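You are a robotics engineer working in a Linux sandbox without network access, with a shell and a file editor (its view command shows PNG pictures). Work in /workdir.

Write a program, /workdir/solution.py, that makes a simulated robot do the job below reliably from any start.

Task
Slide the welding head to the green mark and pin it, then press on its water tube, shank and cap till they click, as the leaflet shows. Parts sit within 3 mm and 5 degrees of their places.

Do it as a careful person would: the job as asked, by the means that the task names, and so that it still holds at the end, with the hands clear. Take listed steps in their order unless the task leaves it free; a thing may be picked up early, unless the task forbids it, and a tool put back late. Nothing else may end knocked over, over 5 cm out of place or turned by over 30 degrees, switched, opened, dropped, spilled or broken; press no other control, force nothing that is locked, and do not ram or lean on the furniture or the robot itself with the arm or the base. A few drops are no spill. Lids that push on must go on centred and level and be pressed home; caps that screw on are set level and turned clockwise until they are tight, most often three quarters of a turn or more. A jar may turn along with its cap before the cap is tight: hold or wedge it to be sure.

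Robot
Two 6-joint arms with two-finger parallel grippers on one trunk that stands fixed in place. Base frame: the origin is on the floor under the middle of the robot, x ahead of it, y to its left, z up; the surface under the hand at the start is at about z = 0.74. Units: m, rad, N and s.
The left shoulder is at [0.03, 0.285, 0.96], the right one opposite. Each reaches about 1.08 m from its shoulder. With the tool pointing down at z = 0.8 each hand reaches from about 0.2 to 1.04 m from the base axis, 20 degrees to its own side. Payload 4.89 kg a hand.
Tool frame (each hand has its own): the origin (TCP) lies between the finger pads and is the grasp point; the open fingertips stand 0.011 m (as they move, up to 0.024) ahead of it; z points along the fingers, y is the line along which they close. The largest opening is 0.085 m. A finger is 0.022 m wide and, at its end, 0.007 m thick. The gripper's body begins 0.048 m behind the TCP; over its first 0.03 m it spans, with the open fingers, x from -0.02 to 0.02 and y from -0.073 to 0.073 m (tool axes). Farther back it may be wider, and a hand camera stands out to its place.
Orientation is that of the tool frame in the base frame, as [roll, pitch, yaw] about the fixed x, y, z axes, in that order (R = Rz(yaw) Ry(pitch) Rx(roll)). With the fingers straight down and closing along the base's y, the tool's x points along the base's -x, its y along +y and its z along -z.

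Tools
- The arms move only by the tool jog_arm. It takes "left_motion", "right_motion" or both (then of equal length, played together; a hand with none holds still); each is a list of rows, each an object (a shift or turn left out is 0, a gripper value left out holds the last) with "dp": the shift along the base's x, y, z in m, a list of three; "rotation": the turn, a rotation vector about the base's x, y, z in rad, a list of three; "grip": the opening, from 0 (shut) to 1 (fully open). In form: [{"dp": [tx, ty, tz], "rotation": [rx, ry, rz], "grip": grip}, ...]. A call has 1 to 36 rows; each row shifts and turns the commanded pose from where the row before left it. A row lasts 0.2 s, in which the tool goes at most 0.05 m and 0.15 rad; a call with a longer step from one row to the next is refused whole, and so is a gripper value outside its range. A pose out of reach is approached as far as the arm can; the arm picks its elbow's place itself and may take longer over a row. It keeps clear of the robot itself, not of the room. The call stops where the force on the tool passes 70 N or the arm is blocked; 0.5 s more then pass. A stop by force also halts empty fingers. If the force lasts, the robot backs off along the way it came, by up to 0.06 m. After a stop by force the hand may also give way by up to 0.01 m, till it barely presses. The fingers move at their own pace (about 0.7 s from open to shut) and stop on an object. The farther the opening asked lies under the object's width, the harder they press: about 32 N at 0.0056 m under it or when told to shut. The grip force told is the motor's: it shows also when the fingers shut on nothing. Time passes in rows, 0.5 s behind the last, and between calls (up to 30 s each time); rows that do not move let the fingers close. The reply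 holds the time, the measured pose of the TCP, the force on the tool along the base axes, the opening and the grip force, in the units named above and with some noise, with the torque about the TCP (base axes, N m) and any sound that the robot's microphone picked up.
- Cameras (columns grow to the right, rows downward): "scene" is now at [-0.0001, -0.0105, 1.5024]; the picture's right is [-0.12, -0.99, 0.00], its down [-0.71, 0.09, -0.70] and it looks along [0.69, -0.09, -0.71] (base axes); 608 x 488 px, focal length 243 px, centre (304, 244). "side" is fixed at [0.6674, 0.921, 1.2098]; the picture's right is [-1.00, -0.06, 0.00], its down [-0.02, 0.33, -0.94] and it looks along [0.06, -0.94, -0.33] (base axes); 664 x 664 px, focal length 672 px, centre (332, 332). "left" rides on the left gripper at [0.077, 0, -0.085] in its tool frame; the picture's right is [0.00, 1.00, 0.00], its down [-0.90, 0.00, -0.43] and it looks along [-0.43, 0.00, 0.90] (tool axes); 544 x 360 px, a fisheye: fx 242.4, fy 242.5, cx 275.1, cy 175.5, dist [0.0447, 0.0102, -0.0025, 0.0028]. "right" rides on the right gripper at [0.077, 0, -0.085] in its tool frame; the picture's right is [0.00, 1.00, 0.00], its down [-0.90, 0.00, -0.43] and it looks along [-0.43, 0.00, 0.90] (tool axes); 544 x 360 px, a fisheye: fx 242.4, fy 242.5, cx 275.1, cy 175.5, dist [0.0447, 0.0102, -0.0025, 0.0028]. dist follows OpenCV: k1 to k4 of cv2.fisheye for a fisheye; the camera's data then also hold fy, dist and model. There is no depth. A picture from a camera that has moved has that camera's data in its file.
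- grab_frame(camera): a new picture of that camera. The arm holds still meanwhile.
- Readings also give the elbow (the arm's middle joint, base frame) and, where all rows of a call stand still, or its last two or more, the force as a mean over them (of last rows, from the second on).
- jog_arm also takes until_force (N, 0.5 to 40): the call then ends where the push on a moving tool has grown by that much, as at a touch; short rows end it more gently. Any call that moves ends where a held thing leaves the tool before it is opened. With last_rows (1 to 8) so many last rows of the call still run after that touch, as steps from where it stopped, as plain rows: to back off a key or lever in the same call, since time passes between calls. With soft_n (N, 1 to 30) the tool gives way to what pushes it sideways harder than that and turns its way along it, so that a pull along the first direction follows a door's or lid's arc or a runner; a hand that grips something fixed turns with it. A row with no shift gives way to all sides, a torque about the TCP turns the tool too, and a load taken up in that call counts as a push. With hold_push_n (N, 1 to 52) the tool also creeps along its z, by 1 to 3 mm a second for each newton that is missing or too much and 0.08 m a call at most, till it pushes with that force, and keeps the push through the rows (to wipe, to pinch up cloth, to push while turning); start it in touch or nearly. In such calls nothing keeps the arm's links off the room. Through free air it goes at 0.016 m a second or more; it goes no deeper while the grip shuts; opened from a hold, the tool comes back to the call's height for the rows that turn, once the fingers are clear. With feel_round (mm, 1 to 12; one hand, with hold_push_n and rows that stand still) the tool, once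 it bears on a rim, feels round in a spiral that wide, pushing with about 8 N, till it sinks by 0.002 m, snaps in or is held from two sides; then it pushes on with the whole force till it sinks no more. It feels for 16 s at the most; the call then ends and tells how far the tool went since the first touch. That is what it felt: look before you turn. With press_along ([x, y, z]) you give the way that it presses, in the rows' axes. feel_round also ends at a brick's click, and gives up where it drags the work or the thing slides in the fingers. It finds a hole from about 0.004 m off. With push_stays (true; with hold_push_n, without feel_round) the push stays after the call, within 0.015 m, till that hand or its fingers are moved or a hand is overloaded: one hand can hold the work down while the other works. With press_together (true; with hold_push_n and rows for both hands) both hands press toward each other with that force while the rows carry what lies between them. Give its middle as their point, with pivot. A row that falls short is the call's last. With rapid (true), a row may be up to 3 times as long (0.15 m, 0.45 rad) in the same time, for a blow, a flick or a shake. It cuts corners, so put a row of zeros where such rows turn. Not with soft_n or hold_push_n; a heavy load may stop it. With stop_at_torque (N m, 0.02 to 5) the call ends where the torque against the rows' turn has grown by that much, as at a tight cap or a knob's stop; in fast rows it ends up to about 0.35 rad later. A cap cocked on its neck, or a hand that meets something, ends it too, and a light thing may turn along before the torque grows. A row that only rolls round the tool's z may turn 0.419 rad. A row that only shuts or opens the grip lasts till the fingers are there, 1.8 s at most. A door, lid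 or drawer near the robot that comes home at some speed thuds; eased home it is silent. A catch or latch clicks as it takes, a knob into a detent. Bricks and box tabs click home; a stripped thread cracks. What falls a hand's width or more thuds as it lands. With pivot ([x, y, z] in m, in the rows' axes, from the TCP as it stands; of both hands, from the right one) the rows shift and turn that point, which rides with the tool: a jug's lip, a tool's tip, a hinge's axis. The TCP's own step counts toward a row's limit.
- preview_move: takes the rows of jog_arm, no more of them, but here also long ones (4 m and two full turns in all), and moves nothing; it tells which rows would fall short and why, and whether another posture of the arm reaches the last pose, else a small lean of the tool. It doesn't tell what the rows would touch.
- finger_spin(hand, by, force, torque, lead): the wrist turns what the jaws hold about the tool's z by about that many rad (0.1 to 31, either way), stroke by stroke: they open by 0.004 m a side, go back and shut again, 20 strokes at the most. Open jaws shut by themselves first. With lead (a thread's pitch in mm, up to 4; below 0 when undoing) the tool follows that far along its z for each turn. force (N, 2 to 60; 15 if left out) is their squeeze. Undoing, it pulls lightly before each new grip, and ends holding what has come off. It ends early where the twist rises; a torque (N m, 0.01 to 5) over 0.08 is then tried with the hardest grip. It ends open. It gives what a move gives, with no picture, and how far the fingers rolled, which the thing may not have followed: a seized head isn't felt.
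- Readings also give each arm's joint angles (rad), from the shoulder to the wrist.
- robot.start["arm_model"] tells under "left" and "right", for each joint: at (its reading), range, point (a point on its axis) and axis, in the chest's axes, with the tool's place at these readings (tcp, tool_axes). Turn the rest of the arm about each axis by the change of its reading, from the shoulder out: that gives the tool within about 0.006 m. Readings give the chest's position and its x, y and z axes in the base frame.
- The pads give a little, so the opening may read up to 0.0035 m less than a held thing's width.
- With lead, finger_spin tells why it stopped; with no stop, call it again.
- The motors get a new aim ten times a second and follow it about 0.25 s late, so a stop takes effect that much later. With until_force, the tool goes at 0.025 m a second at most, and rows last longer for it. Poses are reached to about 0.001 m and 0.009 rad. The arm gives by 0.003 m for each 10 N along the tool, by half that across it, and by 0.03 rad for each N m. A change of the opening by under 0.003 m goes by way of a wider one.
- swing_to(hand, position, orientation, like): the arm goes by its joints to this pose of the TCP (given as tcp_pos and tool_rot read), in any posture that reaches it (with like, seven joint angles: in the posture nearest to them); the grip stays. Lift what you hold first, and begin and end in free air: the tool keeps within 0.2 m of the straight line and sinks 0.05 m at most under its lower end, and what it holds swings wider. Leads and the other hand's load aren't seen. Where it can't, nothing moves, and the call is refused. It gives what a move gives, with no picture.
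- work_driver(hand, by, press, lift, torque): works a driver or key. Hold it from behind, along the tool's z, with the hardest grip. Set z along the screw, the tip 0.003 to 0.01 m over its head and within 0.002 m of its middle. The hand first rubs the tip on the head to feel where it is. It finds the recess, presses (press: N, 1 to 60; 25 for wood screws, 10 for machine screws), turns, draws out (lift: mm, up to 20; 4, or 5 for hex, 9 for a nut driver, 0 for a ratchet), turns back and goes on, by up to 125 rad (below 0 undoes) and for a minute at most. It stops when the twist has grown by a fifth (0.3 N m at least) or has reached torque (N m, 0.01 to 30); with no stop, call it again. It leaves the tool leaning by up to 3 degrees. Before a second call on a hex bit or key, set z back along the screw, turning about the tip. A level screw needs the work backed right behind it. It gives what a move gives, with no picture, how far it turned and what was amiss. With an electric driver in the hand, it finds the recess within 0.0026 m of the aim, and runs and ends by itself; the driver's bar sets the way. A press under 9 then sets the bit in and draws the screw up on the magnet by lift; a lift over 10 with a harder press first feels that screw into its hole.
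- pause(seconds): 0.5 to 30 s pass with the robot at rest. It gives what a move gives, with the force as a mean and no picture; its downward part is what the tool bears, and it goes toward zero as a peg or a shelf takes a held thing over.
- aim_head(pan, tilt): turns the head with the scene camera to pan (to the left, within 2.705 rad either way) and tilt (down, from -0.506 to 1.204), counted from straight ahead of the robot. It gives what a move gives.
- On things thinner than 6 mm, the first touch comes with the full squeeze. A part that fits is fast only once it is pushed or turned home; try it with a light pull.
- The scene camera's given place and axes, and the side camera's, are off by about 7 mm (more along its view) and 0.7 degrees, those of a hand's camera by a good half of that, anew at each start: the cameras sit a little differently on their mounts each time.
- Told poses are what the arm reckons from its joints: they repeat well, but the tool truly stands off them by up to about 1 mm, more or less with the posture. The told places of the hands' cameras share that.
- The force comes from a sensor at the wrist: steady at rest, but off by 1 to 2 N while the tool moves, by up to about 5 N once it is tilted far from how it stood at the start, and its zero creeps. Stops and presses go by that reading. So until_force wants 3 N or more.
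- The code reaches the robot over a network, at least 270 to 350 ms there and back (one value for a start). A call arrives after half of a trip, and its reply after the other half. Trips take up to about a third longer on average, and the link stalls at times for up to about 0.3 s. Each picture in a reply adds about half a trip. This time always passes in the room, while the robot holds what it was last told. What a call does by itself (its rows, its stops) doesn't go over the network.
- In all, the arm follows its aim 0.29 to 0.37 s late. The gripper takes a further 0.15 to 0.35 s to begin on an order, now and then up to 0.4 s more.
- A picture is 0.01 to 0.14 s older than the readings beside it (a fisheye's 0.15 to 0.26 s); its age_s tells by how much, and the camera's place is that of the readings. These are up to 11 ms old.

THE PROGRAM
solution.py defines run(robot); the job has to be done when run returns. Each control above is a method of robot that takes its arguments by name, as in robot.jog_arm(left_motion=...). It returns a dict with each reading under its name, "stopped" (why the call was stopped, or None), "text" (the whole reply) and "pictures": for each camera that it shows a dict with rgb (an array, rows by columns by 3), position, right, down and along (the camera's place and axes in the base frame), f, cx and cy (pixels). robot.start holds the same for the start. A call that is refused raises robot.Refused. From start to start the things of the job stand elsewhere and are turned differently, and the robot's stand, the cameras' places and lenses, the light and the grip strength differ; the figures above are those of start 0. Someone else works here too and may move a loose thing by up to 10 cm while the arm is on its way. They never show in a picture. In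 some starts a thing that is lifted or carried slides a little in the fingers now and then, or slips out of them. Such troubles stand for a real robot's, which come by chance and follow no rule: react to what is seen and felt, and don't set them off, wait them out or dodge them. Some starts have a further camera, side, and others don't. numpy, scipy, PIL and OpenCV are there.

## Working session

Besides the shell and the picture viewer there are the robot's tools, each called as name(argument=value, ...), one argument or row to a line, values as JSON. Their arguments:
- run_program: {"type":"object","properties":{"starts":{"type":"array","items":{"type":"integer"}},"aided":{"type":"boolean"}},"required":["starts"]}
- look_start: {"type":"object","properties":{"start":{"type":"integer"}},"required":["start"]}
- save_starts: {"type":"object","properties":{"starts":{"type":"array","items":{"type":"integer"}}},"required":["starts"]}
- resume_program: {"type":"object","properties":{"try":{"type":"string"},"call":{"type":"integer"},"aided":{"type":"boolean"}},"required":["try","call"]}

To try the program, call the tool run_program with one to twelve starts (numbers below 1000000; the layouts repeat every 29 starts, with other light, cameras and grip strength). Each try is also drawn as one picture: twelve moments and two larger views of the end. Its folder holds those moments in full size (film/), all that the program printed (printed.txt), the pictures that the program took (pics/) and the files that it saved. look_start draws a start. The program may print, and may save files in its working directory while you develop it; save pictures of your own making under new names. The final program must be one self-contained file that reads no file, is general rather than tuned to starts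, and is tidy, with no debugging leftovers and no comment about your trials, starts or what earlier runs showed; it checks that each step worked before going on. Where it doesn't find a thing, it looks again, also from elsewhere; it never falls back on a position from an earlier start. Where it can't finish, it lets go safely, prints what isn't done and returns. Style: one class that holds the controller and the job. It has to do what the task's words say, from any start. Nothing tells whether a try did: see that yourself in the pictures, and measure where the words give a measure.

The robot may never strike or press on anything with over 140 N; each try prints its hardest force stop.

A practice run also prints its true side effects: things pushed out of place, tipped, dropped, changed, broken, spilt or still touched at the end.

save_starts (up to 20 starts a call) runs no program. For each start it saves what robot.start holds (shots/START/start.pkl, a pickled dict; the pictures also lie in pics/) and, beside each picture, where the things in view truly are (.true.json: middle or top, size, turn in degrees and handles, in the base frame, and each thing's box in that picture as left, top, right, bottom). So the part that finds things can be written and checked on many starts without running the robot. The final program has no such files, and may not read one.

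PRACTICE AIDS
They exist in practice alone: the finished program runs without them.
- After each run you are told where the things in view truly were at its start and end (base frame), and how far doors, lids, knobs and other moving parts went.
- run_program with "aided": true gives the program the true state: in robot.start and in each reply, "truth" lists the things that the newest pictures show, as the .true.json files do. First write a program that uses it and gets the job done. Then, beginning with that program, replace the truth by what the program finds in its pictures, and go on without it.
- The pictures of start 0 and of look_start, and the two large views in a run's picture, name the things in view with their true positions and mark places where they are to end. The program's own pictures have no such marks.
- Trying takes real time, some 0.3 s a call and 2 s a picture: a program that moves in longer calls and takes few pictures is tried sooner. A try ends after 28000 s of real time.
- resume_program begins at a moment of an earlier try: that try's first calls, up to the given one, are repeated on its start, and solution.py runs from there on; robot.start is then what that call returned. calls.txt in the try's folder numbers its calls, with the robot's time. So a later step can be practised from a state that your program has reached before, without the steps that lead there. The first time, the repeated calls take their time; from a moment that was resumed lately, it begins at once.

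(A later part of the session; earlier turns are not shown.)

```bash
cd /workdir; sed -n 1,480p dev/job.py
```

```text
"""Lines up the welding head, pins it, and fits its water tube, shank and cap.

The right hand looks and fits the parts; the left hand slides the head. Tables of sizes are in mm, all else is in m.
The slide's frame has its origin on the bench under the tip line, x toward the post and y toward the knob.
A pose of a hand is (x, y, z, heading, lean): the fingers close level and lean forward along the heading.
A pose of a part is (foot, axis): the middle of its lower end and the direction to its upper end.
"""
from itertools import product
from types import SimpleNamespace

import cv2
import numpy as np
from scipy import ndimage
from scipy.optimize import least_squares
from scipy.spatial.transform import Rotation

MM = 0.001
DEG = np.pi / 180
UP = np.array([0.0, 0.0, 1.0])


class WeldingHeadJob:
    BENCH_Z = 0.74
    BENCH_COLOUR = np.array([124.0, 150.0, 128.0])
    CLUTTER = 0.108
    PLAIN = 1.5
    FULL_OPENING = 0.085

    # outline: (height, radius, colour from there up); grips: heights at which the fingertips cross it for fitting;
    # lifts: heights at which it may be taken only to be laid down elsewhere;
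    # seat: where the foot ends, from the socket's axis; entry: height of the foot where it first meets its mate;
    # sunk: how much of it does not show once it is there; press: the push that takes it home, in N;
    # rests: the tilts, in degrees, at which it can come to rest on a level surface.
    PARTS = {
        "pin": SimpleNamespace(
            outline=[(0, 0, "steel"), (0, 3, "steel"), (2, 5, "steel"), (29, 5, "red"), (29, 11.5, "red"),
                     (48, 11.5, "red"), (51, 8.5, "red"), (51, 0, None)],
            colour="red", width=23, middle=39, grips=(34, 39), lifts=(39,), rests=(0, 77, 90, 180),
            seat=(-22, -45, 10.5), entry=39.5, sunk=28.8, press=6, clicks=False),
        "tube": SimpleNamespace(
            outline=[(0, 0, "brass"), (0, 2, "brass"), (1, 3, "brass"), (67, 3, "brass"), (68, 2, "brass"),
                     (68, 0, None)],
            colour="brass", width=6, middle=34, grips=(38, 46, 54), lifts=(34, 20, 48, 6, 62), rests=(0, 90),
            seat=(0, 0, 60), entry=81, sunk=27, press=7, clicks=True),
        "shank": SimpleNamespace(
            outline=[(0, 0, "copper"), (0, 8.3, "copper"), (1, 9.3, "copper"), (19, 9.3, "hex"), (19, 14.8, "hex"),
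                     (29, 14.8, "hex"), (29, 12.2, "copper"), (64, 12.2, "copper"), (87, 7.8, "copper"),
                     (87, 5.8, "copper"), (96, 5.5, "copper"), (97, 4.5, "copper"), (97, 0, None)],
            colour="copper", width=24.5, middle=45, grips=(38, 46, 54), lifts=(45, 60), rests=(0, 93),
            seat=(0, 0, 62), entry=128, sunk=31, press=12, clicks=True),
        "cap": SimpleNamespace(
            outline=[(0, 0, "copper"), (0, 7.8, "copper"), (12, 7.9, "copper"), (15, 7.3, "copper"),
                     (17.5, 5.8, "copper"), (19.2, 3.9, "copper"), (20, 2.2, "copper"), (20, 0, None)],
            colour="copper", width=16, middle=9, grips=(4.5, 7), lifts=(7,), rests=(0, 90, 117),
            seat=(0, 0, 149), entry=159, sunk=3, press=12, clicks=True),
    }

    # name: (x range, y range, z range, round, rides on the carriage)
    SOLIDS = {
        "plate": ((-67, 67), (-128, 267), (0, 8), False, False),
        "rail": ((-38, 38), (-108, 248), (0, 22), False, False),
        "right stop": ((-38, 38), (-109, -99), (0, 35), False, False),
        "left stop": ((-38, 38), (238, 248), (0, 35), False, False),
        "post": ((48, 66), (-15, 15), (0, 178), False, False),
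        "pointer": ((18, 48), (-5, 5), (155, 165), False, False),
        "carriage": ((-46, 46), (-60, 160), (0, 39.5), False, True),
        "socket": ((-22, 22), (-22, 22), (39, 81), True, True),
        "arm": ((-13, 13), (15, 62), (50, 76), False, True),
        "hoses": ((-36, 36), (32, 95), (39, 68), False, True),
        "clamp": ((-26, 26), (61, 92), (39, 85), False, True),
        "housing": ((-38, 38), (92, 160), (39, 108), False, True),
        "knob": ((-13, 13), (112, 138), (108, 142), True, True),
    }
    # (x, y, z, radius, rides on the carriage)
    SCREWS = np.array([(-58, 257.5, 8.5, 4.7, 0), (-58, -118, 8.5, 4.7, 0), (58, 257.5, 8.5, 4.7, 0),
                       (58, -118, 8.5, 4.7, 0), (16, 76.5, 84.7, 4.8, 1), (-16, 76.5, 84.7, 4.8, 1)])
    WALLS = [(1560, 0, 0), (0, -1630, 0)]
    MARK = np.array([-58.0, -0.4, 8.5])
    HOLDER = np.array([70.0, 28.0, 25.0])
    HOLDER_FLOOR = 6
    LEAFLET_WIDTH, LEAFLET_LENGTH, LEAFLET_LEAN = 420, 302, 28 * DEG

    def __init__(self, robot):
        self.robot = robot
        self.state = robot.start
        self.clicks = 0
        self.mount = np.zeros(6)
        self.slide = None
        self.offset = 0.05
        self.holder = None
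        self.leaflet = None
        self.keep_off = []
        self.loose = {}
        self.fitted = set()
        self.elusive = set()
        self.held = None
        self.tube_points = UP
        self.tried_poses = []
        self.leeway = 0.0
        self.mark = None
        picture = robot.start["pictures"]["right"]
        tcp, axes = self.tool("right")
        self.camera_place = (np.array(picture["position"]) - tcp) @ axes
        self.camera_along = np.array(picture["along"]) @ axes
        self.arm = self.measure_arm(robot.start)

    # ---------------------------------------------------------------- geometry

    @staticmethod
    def unit(vector):
        return vector / np.maximum(np.linalg.norm(vector, axis=-1, keepdims=True), 1e-12)

    @staticmethod
    def wrap(angle):
        return (angle + np.pi) % (2 * np.pi) - np.pi

    @staticmethod
    def grid(*axes):
        return np.array(list(product(*axes)), float)

    @staticmethod
    def turn(heading):
        c, s = np.cos(heading), np.sin(heading)
        return np.array([[c, -s, 0], [s, c, 0], [0, 0, 1]])

    @classmethod
    def attitude(cls, heading, lean):
        c, s = np.cos(lean), np.sin(lean)
        return cls.turn(heading) @ np.array([[-c, 0, s], [0, 1, 0], [-s, 0, -c]])

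    @classmethod
    def direction(cls, heading, tilt):
        return np.array([np.sin(tilt) * np.cos(heading), np.sin(tilt) * np.sin(heading), np.cos(tilt)])

    @classmethod
    def frame_along(cls, axis):
        side = cls.unit(np.cross(axis, [1.0, 0, 0] if abs(axis[2]) > 0.7 else UP))
        return np.column_stack([side, np.cross(axis, side), axis])

    def place(self, frame, points_mm):
        """Points given in mm in a frame (x, y, z, heading), in the base frame."""
        return frame[:3] + np.asarray(points_mm, float) * MM @ self.turn(frame[3]).T

    def on_head(self, point_mm):
        return self.place(self.slide, np.add(point_mm, [0, self.offset / MM, 0]))

    @property
    def bench(self):
        return self.BENCH_Z if self.slide is None else self.slide[2]

    # ---------------------------------------------------------------- robot

    def call(self, control, **arguments):
        reply = getattr(self.robot, control)(**arguments)
        self.state = {**self.state, **reply}
        for line in reply["text"].splitlines():
            if line.startswith("heard:"):
                self.clicks += line.count("snap") - line.count("pop")
        return reply

    def jog(self, hand, rows, **options):
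        return self.call("jog_arm", **{hand + "_motion": rows}, **options)["stopped"]

    def tool(self, hand):
        return (np.array(self.state[hand + "_tcp_pos"], float),
                Rotation.from_euler("xyz", self.state[hand + "_tool_rot"]).as_matrix())

    def pose(self, hand="right"):
        tcp, axes = self.tool(hand)
        ahead = self.bearing(tcp) if hand == "right" else 0.0
        heading = ahead + self.wrap(np.arctan2(-axes[0, 1], axes[1, 1]) - ahead)
        return np.array([*tcp, heading, np.arctan2(axes[:, 2] @ self.turn(heading)[:, 0], -axes[2, 2])])

    def opening(self, hand="right"):
        return self.state[hand + "_grip_width"]

    def set_opening(self, opening, hand="right"):
        self.jog(hand, [{"grip": float(np.clip(opening / self.FULL_OPENING, 0, 1))}])

    def rows(self, hand, waypoints, step, eased=True):
        """Rows that lead from the hand's measured pose through the waypoints."""
        tcp, axes = self.tool(hand)
        start, rows = self.pose(hand), []
        for goal in waypoints:
            change = goal - start
            count = max(np.linalg.norm(change[:3]) / step, np.hypot(*change[3:]) / 0.14, 1e-3)
            weights = np.ones(int(np.ceil(count)))
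            if eased and count > 1.5:
                weights = np.r_[0.5, weights[1:], 0.5]
            for share in np.cumsum(weights) / weights.sum():
                pose = start + share * change
                new_axes = self.attitude(*pose[3:])
                rows.append({"dp": (pose[:3] - tcp).tolist(),
                             "rotation": Rotation.from_matrix(new_axes @ axes.T).as_rotvec().tolist()})
                tcp, axes = pose[:3], new_axes
            rows.append({})
            start = goal
        return rows[:-1]

    def move(self, *waypoints, hand="right", step=0.04, opening=None, **options):
        """Moves in straight lines; returns why it was stopped, or None."""
        rows = self.rows(hand, waypoints, step, eased="until_force" not in options)
        if opening is not None:
            rows[0]["grip"] = float(np.clip(opening / self.FULL_OPENING, 0, 1))
        for first in range(0, len(rows), 36):
            stopped = self.jog(hand, rows[first:first + 36], **options)
            if stopped:
                return stopped
        return None

    @staticmethod
    def raised(pose, height):
        return pose + [0, 0, height, 0, 0]

    # ---------------------------------------------------------------- reach and clearance

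    def measure_arm(self, start):
        model = start["arm_model"]["right"]
        point, axis = np.array(model["point"]), np.array(model["axis"])
        side = axis[1]
        flat = point - np.outer(point @ side, side)
        along = np.array(model["tool_axes"])[2]
        return SimpleNamespace(
            base=point[0] + start["chest position"], upper=np.linalg.norm(flat[3] - flat[1]),
            fore=np.linalg.norm(flat[4] - flat[3]), sideways=(point[5] - point[0]) @ side,
            wrist=abs((point[6] - point[5]) @ axis[5]), hand=(model["tcp"] - point[5]) @ along)

    def bearing(self, point):
        return np.arctan2(point[1] - self.arm.base[1], point[0] - self.arm.base[0])

    def arm_spheres(self, pose):
        """Spheres (x, y, z, radius) round the right wrist and forearm, or None where the pose is out of reach."""
        arm = self.arm
        along = self.attitude(*pose[3:])[:, 2]
        wrist = pose[:3] - arm.hand * along
        radius = np.linalg.norm((wrist - arm.base)[:2])
        if radius < 0.3:
            return None
        swing = self.bearing(wrist) - np.arcsin(arm.sideways / radius)
        ahead, side = self.turn(swing).T[:2]
        knuckle = wrist - arm.wrist * self.unit(np.cross(along, side))
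        end = knuckle - arm.sideways * side
        span = np.linalg.norm(end - arm.base)
        if not 0.25 < span < arm.upper + arm.fore - 0.008 or abs(pose[3] - swing) > 152 * DEG:
            return None
        line = (end - arm.base) / span
        foot = (arm.upper ** 2 - arm.fore ** 2 + span ** 2) / (2 * span)
        elbow = arm.base + foot * line + np.sqrt(arm.upper ** 2 - foot ** 2) * np.cross(line, side)
        centres = [wrist, wrist + 0.05 * along, knuckle, (wrist + knuckle) / 2, (knuckle + end) / 2]
        centres += list(np.linspace(end, elbow, 6))
        return np.column_stack([centres, np.full(len(centres), 0.055)])

    @staticmethod
    def tip_reach(opening):
        """How far the fingertips stand ahead of the TCP."""
        return (np.sqrt(57.15 ** 2 - (opening / MM / 2 - 6.2) ** 2) - 33.1) * MM

    def hand_spheres(self, opening):
        """Spheres (x, y, z, radius) that fill the gripper, in the tool frame."""
        gap, tip = opening / MM / 2, self.tip_reach(opening) / MM
        spheres = []
        for side in (-1, 1):
            spheres += [(x, side * (gap + 3.5), tip - back, 3.5)
                        for x in (-8, -2.7, 2.7, 8) for back in np.linspace(3, 35, 7)]
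            spheres += [(x, side * (gap + 9), tip - back, 4.5) for x in (-4, 4) for back in np.linspace(11, 35, 5)]
            for share in np.linspace(0, 1, 6):
                inner = (1 - share) * np.array([gap + 7, tip - 44]) + share * np.array([13, -85])
                outer = (1 - share) * np.array([gap + 27, tip - 50]) + share * np.array([62, tip - 99])
                spheres += [(x, side * inner[0], inner[1], 7.5) for x in (-12, 0, 12)]
                spheres += [(x, side * outer[0], outer[1], 8) for x in (-7, 7)]
            spheres += [(0, side * (gap + 17), tip - 47, 9), (0, side * 10, -61, 13), (0, side * 26, -82, 16)]
        spheres += [(0, 0, z, 39) for z in (-125, -150, -175)] + [(x, 0, -108, 16) for x in (-24, 24)]
        spheres += [(-43, y, z, 15) for y in (-8, 8) for z in (-92, -113)]
        camera = self.camera_place / MM - 13 * self.camera_along
        spheres += [(*camera, 25), (*(camera + [40, 0, -125]) / 2, 10)]
        return np.array(spheres) * MM

    def part_spheres(self, name, foot, axis):
        outline = np.array([row[:2] for row in self.PARTS[name].outline], float) * MM
        heights = np.linspace(0.003, outline[-1, 0] - 0.003, 12)
        radii = np.minimum(np.interp(heights, *outline[1:-1].T), np.minimum(heights, heights[::-1]))
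        return np.column_stack([foot + np.outer(heights, axis), radii])

    def slide_solids(self, names=None):
        """Solids as (centre, axes, half sizes, round)."""
        solids = []
        for name in names or self.SOLIDS:
            *ranges, is_round, rides = self.SOLIDS[name]
            centre = np.mean(ranges, axis=1) + [0, rides * self.offset / MM, 0]
            solids.append((self.place(self.slide, centre), self.turn(self.slide[3]),
                           np.ptp(ranges, axis=1) / 2 * MM, is_round))
        return solids

    def part_solids(self, name, foot, axis):
        outline = self.PARTS[name].outline
        return [(foot + axis * (low + high) / 2 * MM, self.frame_along(axis),
                 np.array([max(lower, upper)] * 2 + [(high - low) / 2]) * MM, True)
                for (low, lower, _), (high, upper, _) in zip(outline, outline[1:]) if high > low]

    def fitted_solids(self):
        return [solid for name in self.fitted for solid in self.part_solids(name, self.seat(name), UP)]

    def holder_solids(self):
        if self.holder is None:
            return []
        half = self.HOLDER * [1, 1, 0.5]
        return [(self.place(self.holder, [0, 0, half[2]]), self.turn(self.holder[3]), half * MM, False)]

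    def blocks(self):
        """The solids that fill their boxes, and so hide and bear whatever lies beside them."""
        return self.slide_solids(["plate", "rail", "right stop", "left stop", "carriage"]) + self.holder_solids()

    def fixed_solids(self):
        solids = self.slide_solids() + self.fitted_solids() + self.holder_solids() + self.keep_off
        if self.leaflet is not None:
            axes = self.turn(self.leaflet[3]) @ Rotation.from_rotvec([0, self.LEAFLET_LEAN, 0]).as_matrix()
            half = np.array([60, self.LEAFLET_WIDTH / 2, self.LEAFLET_LENGTH / 2]) * MM
            solids.append((self.leaflet[:3] + axes @ (half * [1, 0, 1]), axes, half, False))
        return solids

    def walls(self):
        return [(self.place(self.slide, centre), self.turn(self.slide[3]), np.ones(3), False) for centre in self.WALLS]

    def loose_solids(self, but=None):
        return [solid for name, pose in self.loose.items() if name != but and not (self.held and name == self.held[0])
                for solid in self.part_solids(name, *pose)]

    def obstacles(self, but=None):
        return self.fixed_solids() + self.walls() + self.loose_solids(but)

    @staticmethod
    def distances(points, solids):
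        """Distance from each point to the nearest solid, below 0 inside one."""
        nearest = np.full(len(points), np.inf)
        for centre, axes, half, is_round in solids:
            local = np.abs((points - centre) @ axes)
            beyond = local - half
            if is_round:
                beyond = np.column_stack([np.hypot(local[:, 0], local[:, 1]) - half[0], beyond[:, 2]])
            distance = np.linalg.norm(np.maximum(beyond, 0), axis=1) + np.minimum(beyond.max(axis=1), 0)
            nearest = np.minimum(nearest, distance)
        return nearest

    def clearance(self, poses, hand, solids, floor=None):
        """Least gap between the right arm with these hand spheres and the solids; -inf where out of reach."""
        spheres = []
        for pose in poses:
            arm = self.arm_spheres(pose)
            if arm is None:
                return -np.inf
            spheres += [arm, np.column_stack([pose[:3] + hand[:, :3] @ self.attitude(*pose[3:]).T, hand[:, 3]])]
        spheres = np.vstack(spheres)
        gaps = self.distances(spheres[:, :3], solids)
        heights = spheres[:, 2] - (self.bench if floor is None else floor)
        bulky = spheres[:, 3] > 0.006
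        gaps = np.minimum(gaps, heights if floor is not None else np.where(bulky, heights, np.inf))
        return (gaps - spheres[:, 3]).min()

    def overlap(self, name, foot, axis, solids):
        """How deep a part in this pose would run into the solids or the bench."""
        spheres = self.part_spheres(name, foot, axis)
        gaps = np.minimum(self.distances(spheres[:, :3], solids), spheres[:, 2] - self.bench)
        return max((spheres[:, 3] - gaps).max(), 0)

    def in_sight(self, eye, point, solids):
        line = np.linspace(point + 0.012 * self.unit(eye - point), eye, 80)
        return self.distances(line, solids).min() > -0.001

    def crossing(self, start, goal, hand):
        """Waypoints up from one pose and across to over another, clear of everything known; None if there are none."""
        solids = self.fixed_solids() + self.loose_solids()
        solids += [wall for wall in self.walls() if self.clearance([start], hand, [wall], 0) > 0.012]
        detours = self.grid(np.arange(0, 0.3, 0.015), [0, 0.03, 0.07, 0.12], [0, 0.06, 0.12])
        best = (0.004, None)
        for rise, back, left in detours[np.argsort(detours @ [1, 2.5, 3], kind="stable")]:
            height = max(start[2], goal[2]) + rise
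            up, over = (self.within_reach(self.raised(pose, height - pose[2])) for pose in (start, goal))
            legs = [up, *(self.drawn_in(pose, back) + [0, left, 0, 0, 0] for pose in (up, over)), over]
            counts = [min(int(np.linalg.norm((end - begin) * [75, 75, 75, 12, 12])) + 1, 30)
                      for begin, end in zip(legs, legs[1:])]
            path = np.vstack([np.linspace(*leg) for leg in zip(legs, legs[1:], counts)])
            gap = self.clearance(path, hand, solids, self.bench + self.CLUTTER - 0.012)
            best = max(best, (gap, legs), key=lambda entry: entry[0])
            if gap > 0.012 - 0.02 * (rise + 2.5 * back + 3 * left) and best[1] is not None:
                break
        return best[1]

    def travel(self, goal, opening=None):
        """Takes the right hand up, across and down to the goal; tells whether it got there."""
        start, hand = self.pose(), self.hand_spheres(self.opening())
        if self.held:
            hand = np.vstack([hand, self.part_spheres(*self.held)])
        legs = self.crossing(start, goal, hand if opening is None else np.vstack([hand, self.hand_spheres(opening)]))
        if legs is None:
            return False
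        cramped = -np.inf < self.clearance(np.linspace(start, legs[0], 8)[1:], hand, self.fixed_solids()) < 0.004
        if cramped and not self.feel_to(legs[0], 0.005, 8):
            return False
        speed = 0.03 if self.held else 0.045
        if opening is not None and legs[0][2] > self.pose()[2] + 0.002:
            self.move(legs[0], step=speed)
        poses = [self.pose(), *legs]
        legs = [pose for before, pose in zip(poses, legs)
                if min(np.abs(pose - before).max(), np.abs(pose - goal).max()) > 0.003]
        stopped = self.move(*legs, goal, step=speed, opening=opening)
        return not stopped and np.linalg.norm(self.pose()[:3] - goal[:3]) < 0.006

    def drawn_in(self, pose, way):
        return pose - np.r_[self.turn(self.bearing(pose))[:, 0] * way, 0, 0]

    def within_reach(self, pose):
        """The pose, drawn toward the shoulder by up to 8 cm if it lies too far out."""
        poses = (self.drawn_in(pose, way) for way in np.linspace(0, 0.08, 9))
        return next((near for near in poses if self.arm_spheres(near) is not None), pose)

    def look_at(self, target, heading, lean, distance):
        """A picture of the target from the free pose nearest to the one wished for, or None."""
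        hand, solids = self.hand_spheres(self.FULL_OPENING), self.obstacles()
        sight = [solid for solid in self.fixed_solids() if self.distances(target[None], [solid])[0] > 0.003]
        changes = self.grid(np.arange(-90, 91, 15), np.arange(-10, 41, 10), np.arange(0, 161, 20))
        tries = 0
        for turn, tilt, back in changes[np.argsort(np.abs(changes) @ [1, 1.5, 0.5], kind="stable")]:
            angles = heading + turn * DEG, lean + tilt * DEG
            axes = self.attitude(*angles)
            eye = target - axes @ self.camera_along * (distance + back * MM)
            pose = np.r_[eye - axes @ self.camera_place, angles]
            if (self.clearance([pose], hand, solids, self.bench + self.CLUTTER - 0.015) > 0.015
                    and self.in_sight(eye, target, sight)):
                if self.travel(pose, self.FULL_OPENING):
                    return self.take()
                tries += 1
                if tries == 4:
                    break
        return None

    # ---------------------------------------------------------------- pictures

    def take(self, camera="right"):
        return self.view(self.call("grab_frame", camera=camera)["pictures"][camera], camera)

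    def view(self, picture, camera):
        """A picture with its colours evened out on the bench's green and sorted into soft maps."""
        rgb = picture["rgb"].astype(np.float32)
        soft = cv2.GaussianBlur(rgb, (0, 0), 0.7)
        green = (soft[..., 1] > 0.535 * (soft[..., 0] + soft[..., 2])) & (soft.min(axis=2) > 45) & (soft[..., 1] < 250)
        green &= soft[..., 1] > 0.99 * np.maximum(soft[..., 0], soft[..., 2])
        if green.sum() > 2000:
            gain = (self.BENCH_COLOUR / np.median(soft[green], axis=0)).astype(np.float32)
            rgb, soft = rgb * gain, soft * gain
        r, g, b = np.moveaxis(soft, 2, 0)
        total = r + g + b + 25

        def ramp(value, low, high):
            return np.clip((value - low) / (high - low), 0, 1)

        warm, yellow = ramp((r - b) / total, 0.05, 0.16), (g - b) / np.maximum(r - b, 1)
        blue = ramp((b - r) / total, 0.09, 0.2)
        greenness = (2 * g - r - b) / total
        bench = ramp(greenness, 0.045, 0.095) * (1 - warm) * (1 - blue)
        plain = (1 - bench) * (1 - warm) * (1 - blue)
        maps = {"warm": warm, "blue": blue, "bench": bench, "steel": plain,
                "red": ramp((r - g) / total, 0.08, 0.24) * ramp(yellow, 0.3, 0.18),
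                "copper": warm * ramp(yellow, 0.17, 0.28) * ramp(yellow, 0.8, 0.64),
                "brass": warm * ramp(yellow, 0.52, 0.66), "mark": ramp(greenness, 0.14, 0.3) * (1 - warm),
                "pale": plain * ramp(total, 380, 470), "grey": plain * ramp(total, 130, 190) * ramp(total, 620, 520),
                "dark": (1 - warm) * ramp(total, 300, 200)}
        maps["hex"] = maps["copper"]
        left, _, right = np.linalg.svd(np.array([picture[key] for key in ("right", "down", "along")], float))
        view = SimpleNamespace(
            rgb=rgb, maps=maps, told=(np.array(picture["position"], float), left @ right), camera=camera,
            focal=np.array([picture["f"], picture.get("fy", picture["f"])]), tool=self.tool("right"),
            centre=np.array([picture["cx"], picture["cy"]]), dist=picture.get("dist"), screws={},
            free=(cv2.erode(soft.max(axis=2), np.ones((3, 3))) > 6).astype(np.float32))
        self.aim(view, self.mount if camera == "right" else np.zeros(6))
        if camera == "right":
            spheres = self.hand_spheres(self.opening())[:-2]
            centres = view.tool[0] + spheres[:, :3] @ view.tool[1].T
            radii = view.focal[0] * spheres[:, 3] / np.linalg.norm(centres - view.eye, axis=1)
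            for pixel, radius in zip(self.project(view, centres), radii):
                cv2.circle(view.free, tuple(int(v) for v in pixel), int(radius + 2), 0, -1)
```

```bash
cd /workdir; cat dev/hook.py
```

```text
import pickle, time, traceback
np.set_printoptions(precision=4, suppress=True, linewidth=200)
NAMES = {'pin': 'locking pin', 'tube': 'brass water tube', 'shank': 'copper shank', 'cap': 'copper tip cap', 'head': 'welding head', 'holder': 'grey parts holder', 'leaflet': 'leaflet'}

LOG = open('log.txt', 'a')


class Dev(WeldingHeadJob):
    n = 0; depth = 0; truth = {}; ncall = 0
    def log(self, *a):
        print('%6.1f c%d' % (self.state['time'], self.ncall), ' ' * self.depth, *a, flush=True, file=LOG)
    def call(self, control, **kw):
        r = super().call(control, **kw)
        self.ncall += 1
        for t in r.get('truth') or []:
            old = self.truth.get(t['name'])
            if old and 'tilt' in t and (np.abs(np.subtract(old['centre'], t['centre'])).max() > 0.003 or abs(old['tilt'] - t['tilt']) > 3) and not (self.held and NAMES[self.held[0]] == t['name']):
                self.log('TRUTH moved', t['name'], old['centre'], '->', t['centre'], t['tilt'], t['yaw'])
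            self.truth[t['name']] = t
        extra = [l for l in r['text'].split('\n') if l and not l.startswith(('left_', 'right_', 'chest', 'head', 'time', 'left joints', 'right joints', 'picture', 'camera', 'truth', 'stops so far'))]
        extra = [l.split(';')[0].replace('(right hand)', '').replace('the force on the tool changed by as much as was asked', 'TOUCH')[:150] for l in extra]
        if control != 'grab_frame' and (extra or 'hold_push_n' in kw):
            self.log('.', {k: v for k, v in kw.items() if 'motion' not in k and k != 'press_along'}, extra, 'F', self.state['right_force'], 'w', self.opening(), self.rel())
        if control == 'grab_frame':
            self.n += 1
            keep = {k: v for k, v in vars(self).items() if k not in ('robot', 'state', 'truth')}
            pickle.dump({'pic': r['pictures'][kw['camera']], 'r': {k: v for k, v in self.state.items() if k != 'pictures'}, 'job': keep, 'truth': dict(self.truth)}, open('snap_%03d_%s.pkl' % (self.n, kw['camera']), 'wb'))
            if self.held and self.truth: self.log('pic', self.n, self.heldtruth())
        return r
    def work(self):
        try: super().work() if self.slide is None else self.fit_parts()
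        except RuntimeError: raise
        except Exception: print(traceback.format_exc()); raise
    def heldtruth(self):
        t = self.truth.get(NAMES[self.held[0]])
        if not t: return ''
        f, a = self.held_part(); c = f + a * self.PARTS[self.held[0]].outline[-1][0] / 2000
        return 'true-believed %s tilt %d / %.1f' % (((t['centre'] - c) * 1000).round(1), t['tilt'], np.arccos(min(a[2], 1)) / DEG)
    def rel(self):
        return '' if not self.held else 'foot-seat %s' % ((self.held_part()[0] - self.seat(self.held[0])) * 1000).round(1)
    def where(self):
        out = []
        for n, (f, a) in self.loose.items():
            c = f + a * self.PARTS[n].outline[-1][0] / 2000; t = self.truth.get(NAMES[n])
            out.append('%s %s t%.0f%s' % (n, c.round(3), np.arccos(min(a[2], 1)) / DEG, '' if not t else ' err %s t%d' % (((c - t['centre']) * 1000).round(1), t['tilt'])))
        return ' | '.join(out) + ' holder %s' % self.holder


def _wrap(name, show=None):
    def f(self, *a, **k):
        t = time.process_time(); self.depth += 1
        try: r = getattr(WeldingHeadJob, name)(self, *a, **k)
        finally: self.depth -= 1
        txt = show(self, r, *a) if show else r
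        if txt is not False or not show: self.log(name, [x for x in a if isinstance(x, str)], '->', txt, '(pic %d, cpu %.1f)' % (self.n, time.process_time() - t))
        return r
    setattr(Dev, name, f)

_wrap('find_slide', lambda j, r: ([list(v.screws) for v in r], j.slide, round(j.offset, 4), j.mount * 1000, 'leaflet', j.leaflet))
_wrap('spot_mark'); _wrap('survey', lambda j, r, *a: j.where())
_wrap('measure_slide', lambda j, r, v: (r, list(v.screws), j.slide, round(j.offset, 4)))
_wrap('slide_head', lambda j, r: j.truth.get('welding head', {}).get('now'))
_wrap('inspect', lambda j, r, *a: (r, j.where()))
_wrap('look_at', lambda j, r, *a: 'NO VIEW %s' % (a,) if r is None else False)
_wrap('travel', lambda j, r, *a: 'FAILED %s at %s' % (a[0], j.pose()) if not r else False)
_wrap('plan_grip', lambda j, r, *a: False if j.held else None if r is None else '%s head %.0f lean %.0f h %s open %.0f w %.0f cost %.1f' % ('fit' if r.direct else 'LIFT', r.pose[3] / DEG, r.pose[4] / DEG, r.height, r.opening * 1000, r.width * 1000, r.cost))
_wrap('follow_part', lambda j, r, n, g, l: False if r else 'LOST')
_wrap('spot_propped', lambda j, r, *a: [(round(s, 2), round(np.arccos(x[2]) / DEG)) for s, f, x in r[:3]])
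_wrap('plan_shove', lambda j, r, n: r and 'cost %.1f head %.0f lean %.0f shift %s %s' % (r[0], r[1][3] / DEG, r[1][4] / DEG, (r[2][:2] * 1000).round(), 'top' if r[3] else 'PUSH'))
_wrap('shove', lambda j, r, *a: j.pose())
_wrap('tap_round', lambda j, r: j.due())
_wrap('pick', lambda j, r, *a: (r, j.opening(), j.state['right_finger_force'], j.held and j.held[1] * 1000))
_wrap('fit_in_hand', lambda j, r, v, slid, sp: 'd %s lean %.1f share %.2f' % (((r[0] - j.held[1]) * 1000).round(1), (j.upright_lean(r[1]) - j.upright_lean(j.held[2])) / DEG, r[2]) if sp[0] < 1 else False)
_wrap('check_in_hand', lambda j, r, v: (r, j.held[1] * 1000, round(j.upright_lean(j.held[2]) / DEG, 1), j.heldtruth()))
_wrap('aim_part', lambda j, r: (r, j.rel(), (j.pose()[3:] / DEG).round()))
_wrap('push_home', lambda j, r: (r, j.rel()))
for _n in ('seen_on_seat', 'press_top', 'set_down', 'reseat_tube', 'settle_in_socket'): _wrap(_n)
_wrap('fit_part', lambda j, r, n: n in j.fitted or 'no')


def run(robot):
    j = Dev(robot)
    j.truth = {t['name']: t for t in robot.start.get('truth') or []}
    j.run()


def resumed(robot, run, n):
    import glob
    j = Dev.__new__(Dev); j.robot = robot; j.state = robot.start; j.truth = {}
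    vars(j).update(pickle.load(open(glob.glob(f'/workdir/runs/{run}*/snap_{n:03d}_*.pkl')[0], 'rb'))['job'])
    j.fitted = set(j.fitted); j.elusive = vars(j).get('elusive', set())
    return j


def tell(j, *names):
    r = j.robot.grab_frame(camera='right')
    for t in r.get('truth', []):
        if t['name'] in [NAMES[n] for n in names]: print('     truth', t['name'], t['centre'], t.get('tilt'), t.get('foot_top_z'))


_wrap('feel_to', lambda j, r, g, s, f: 'CRAMPED climb %s' % r if f == 8 else False)
```

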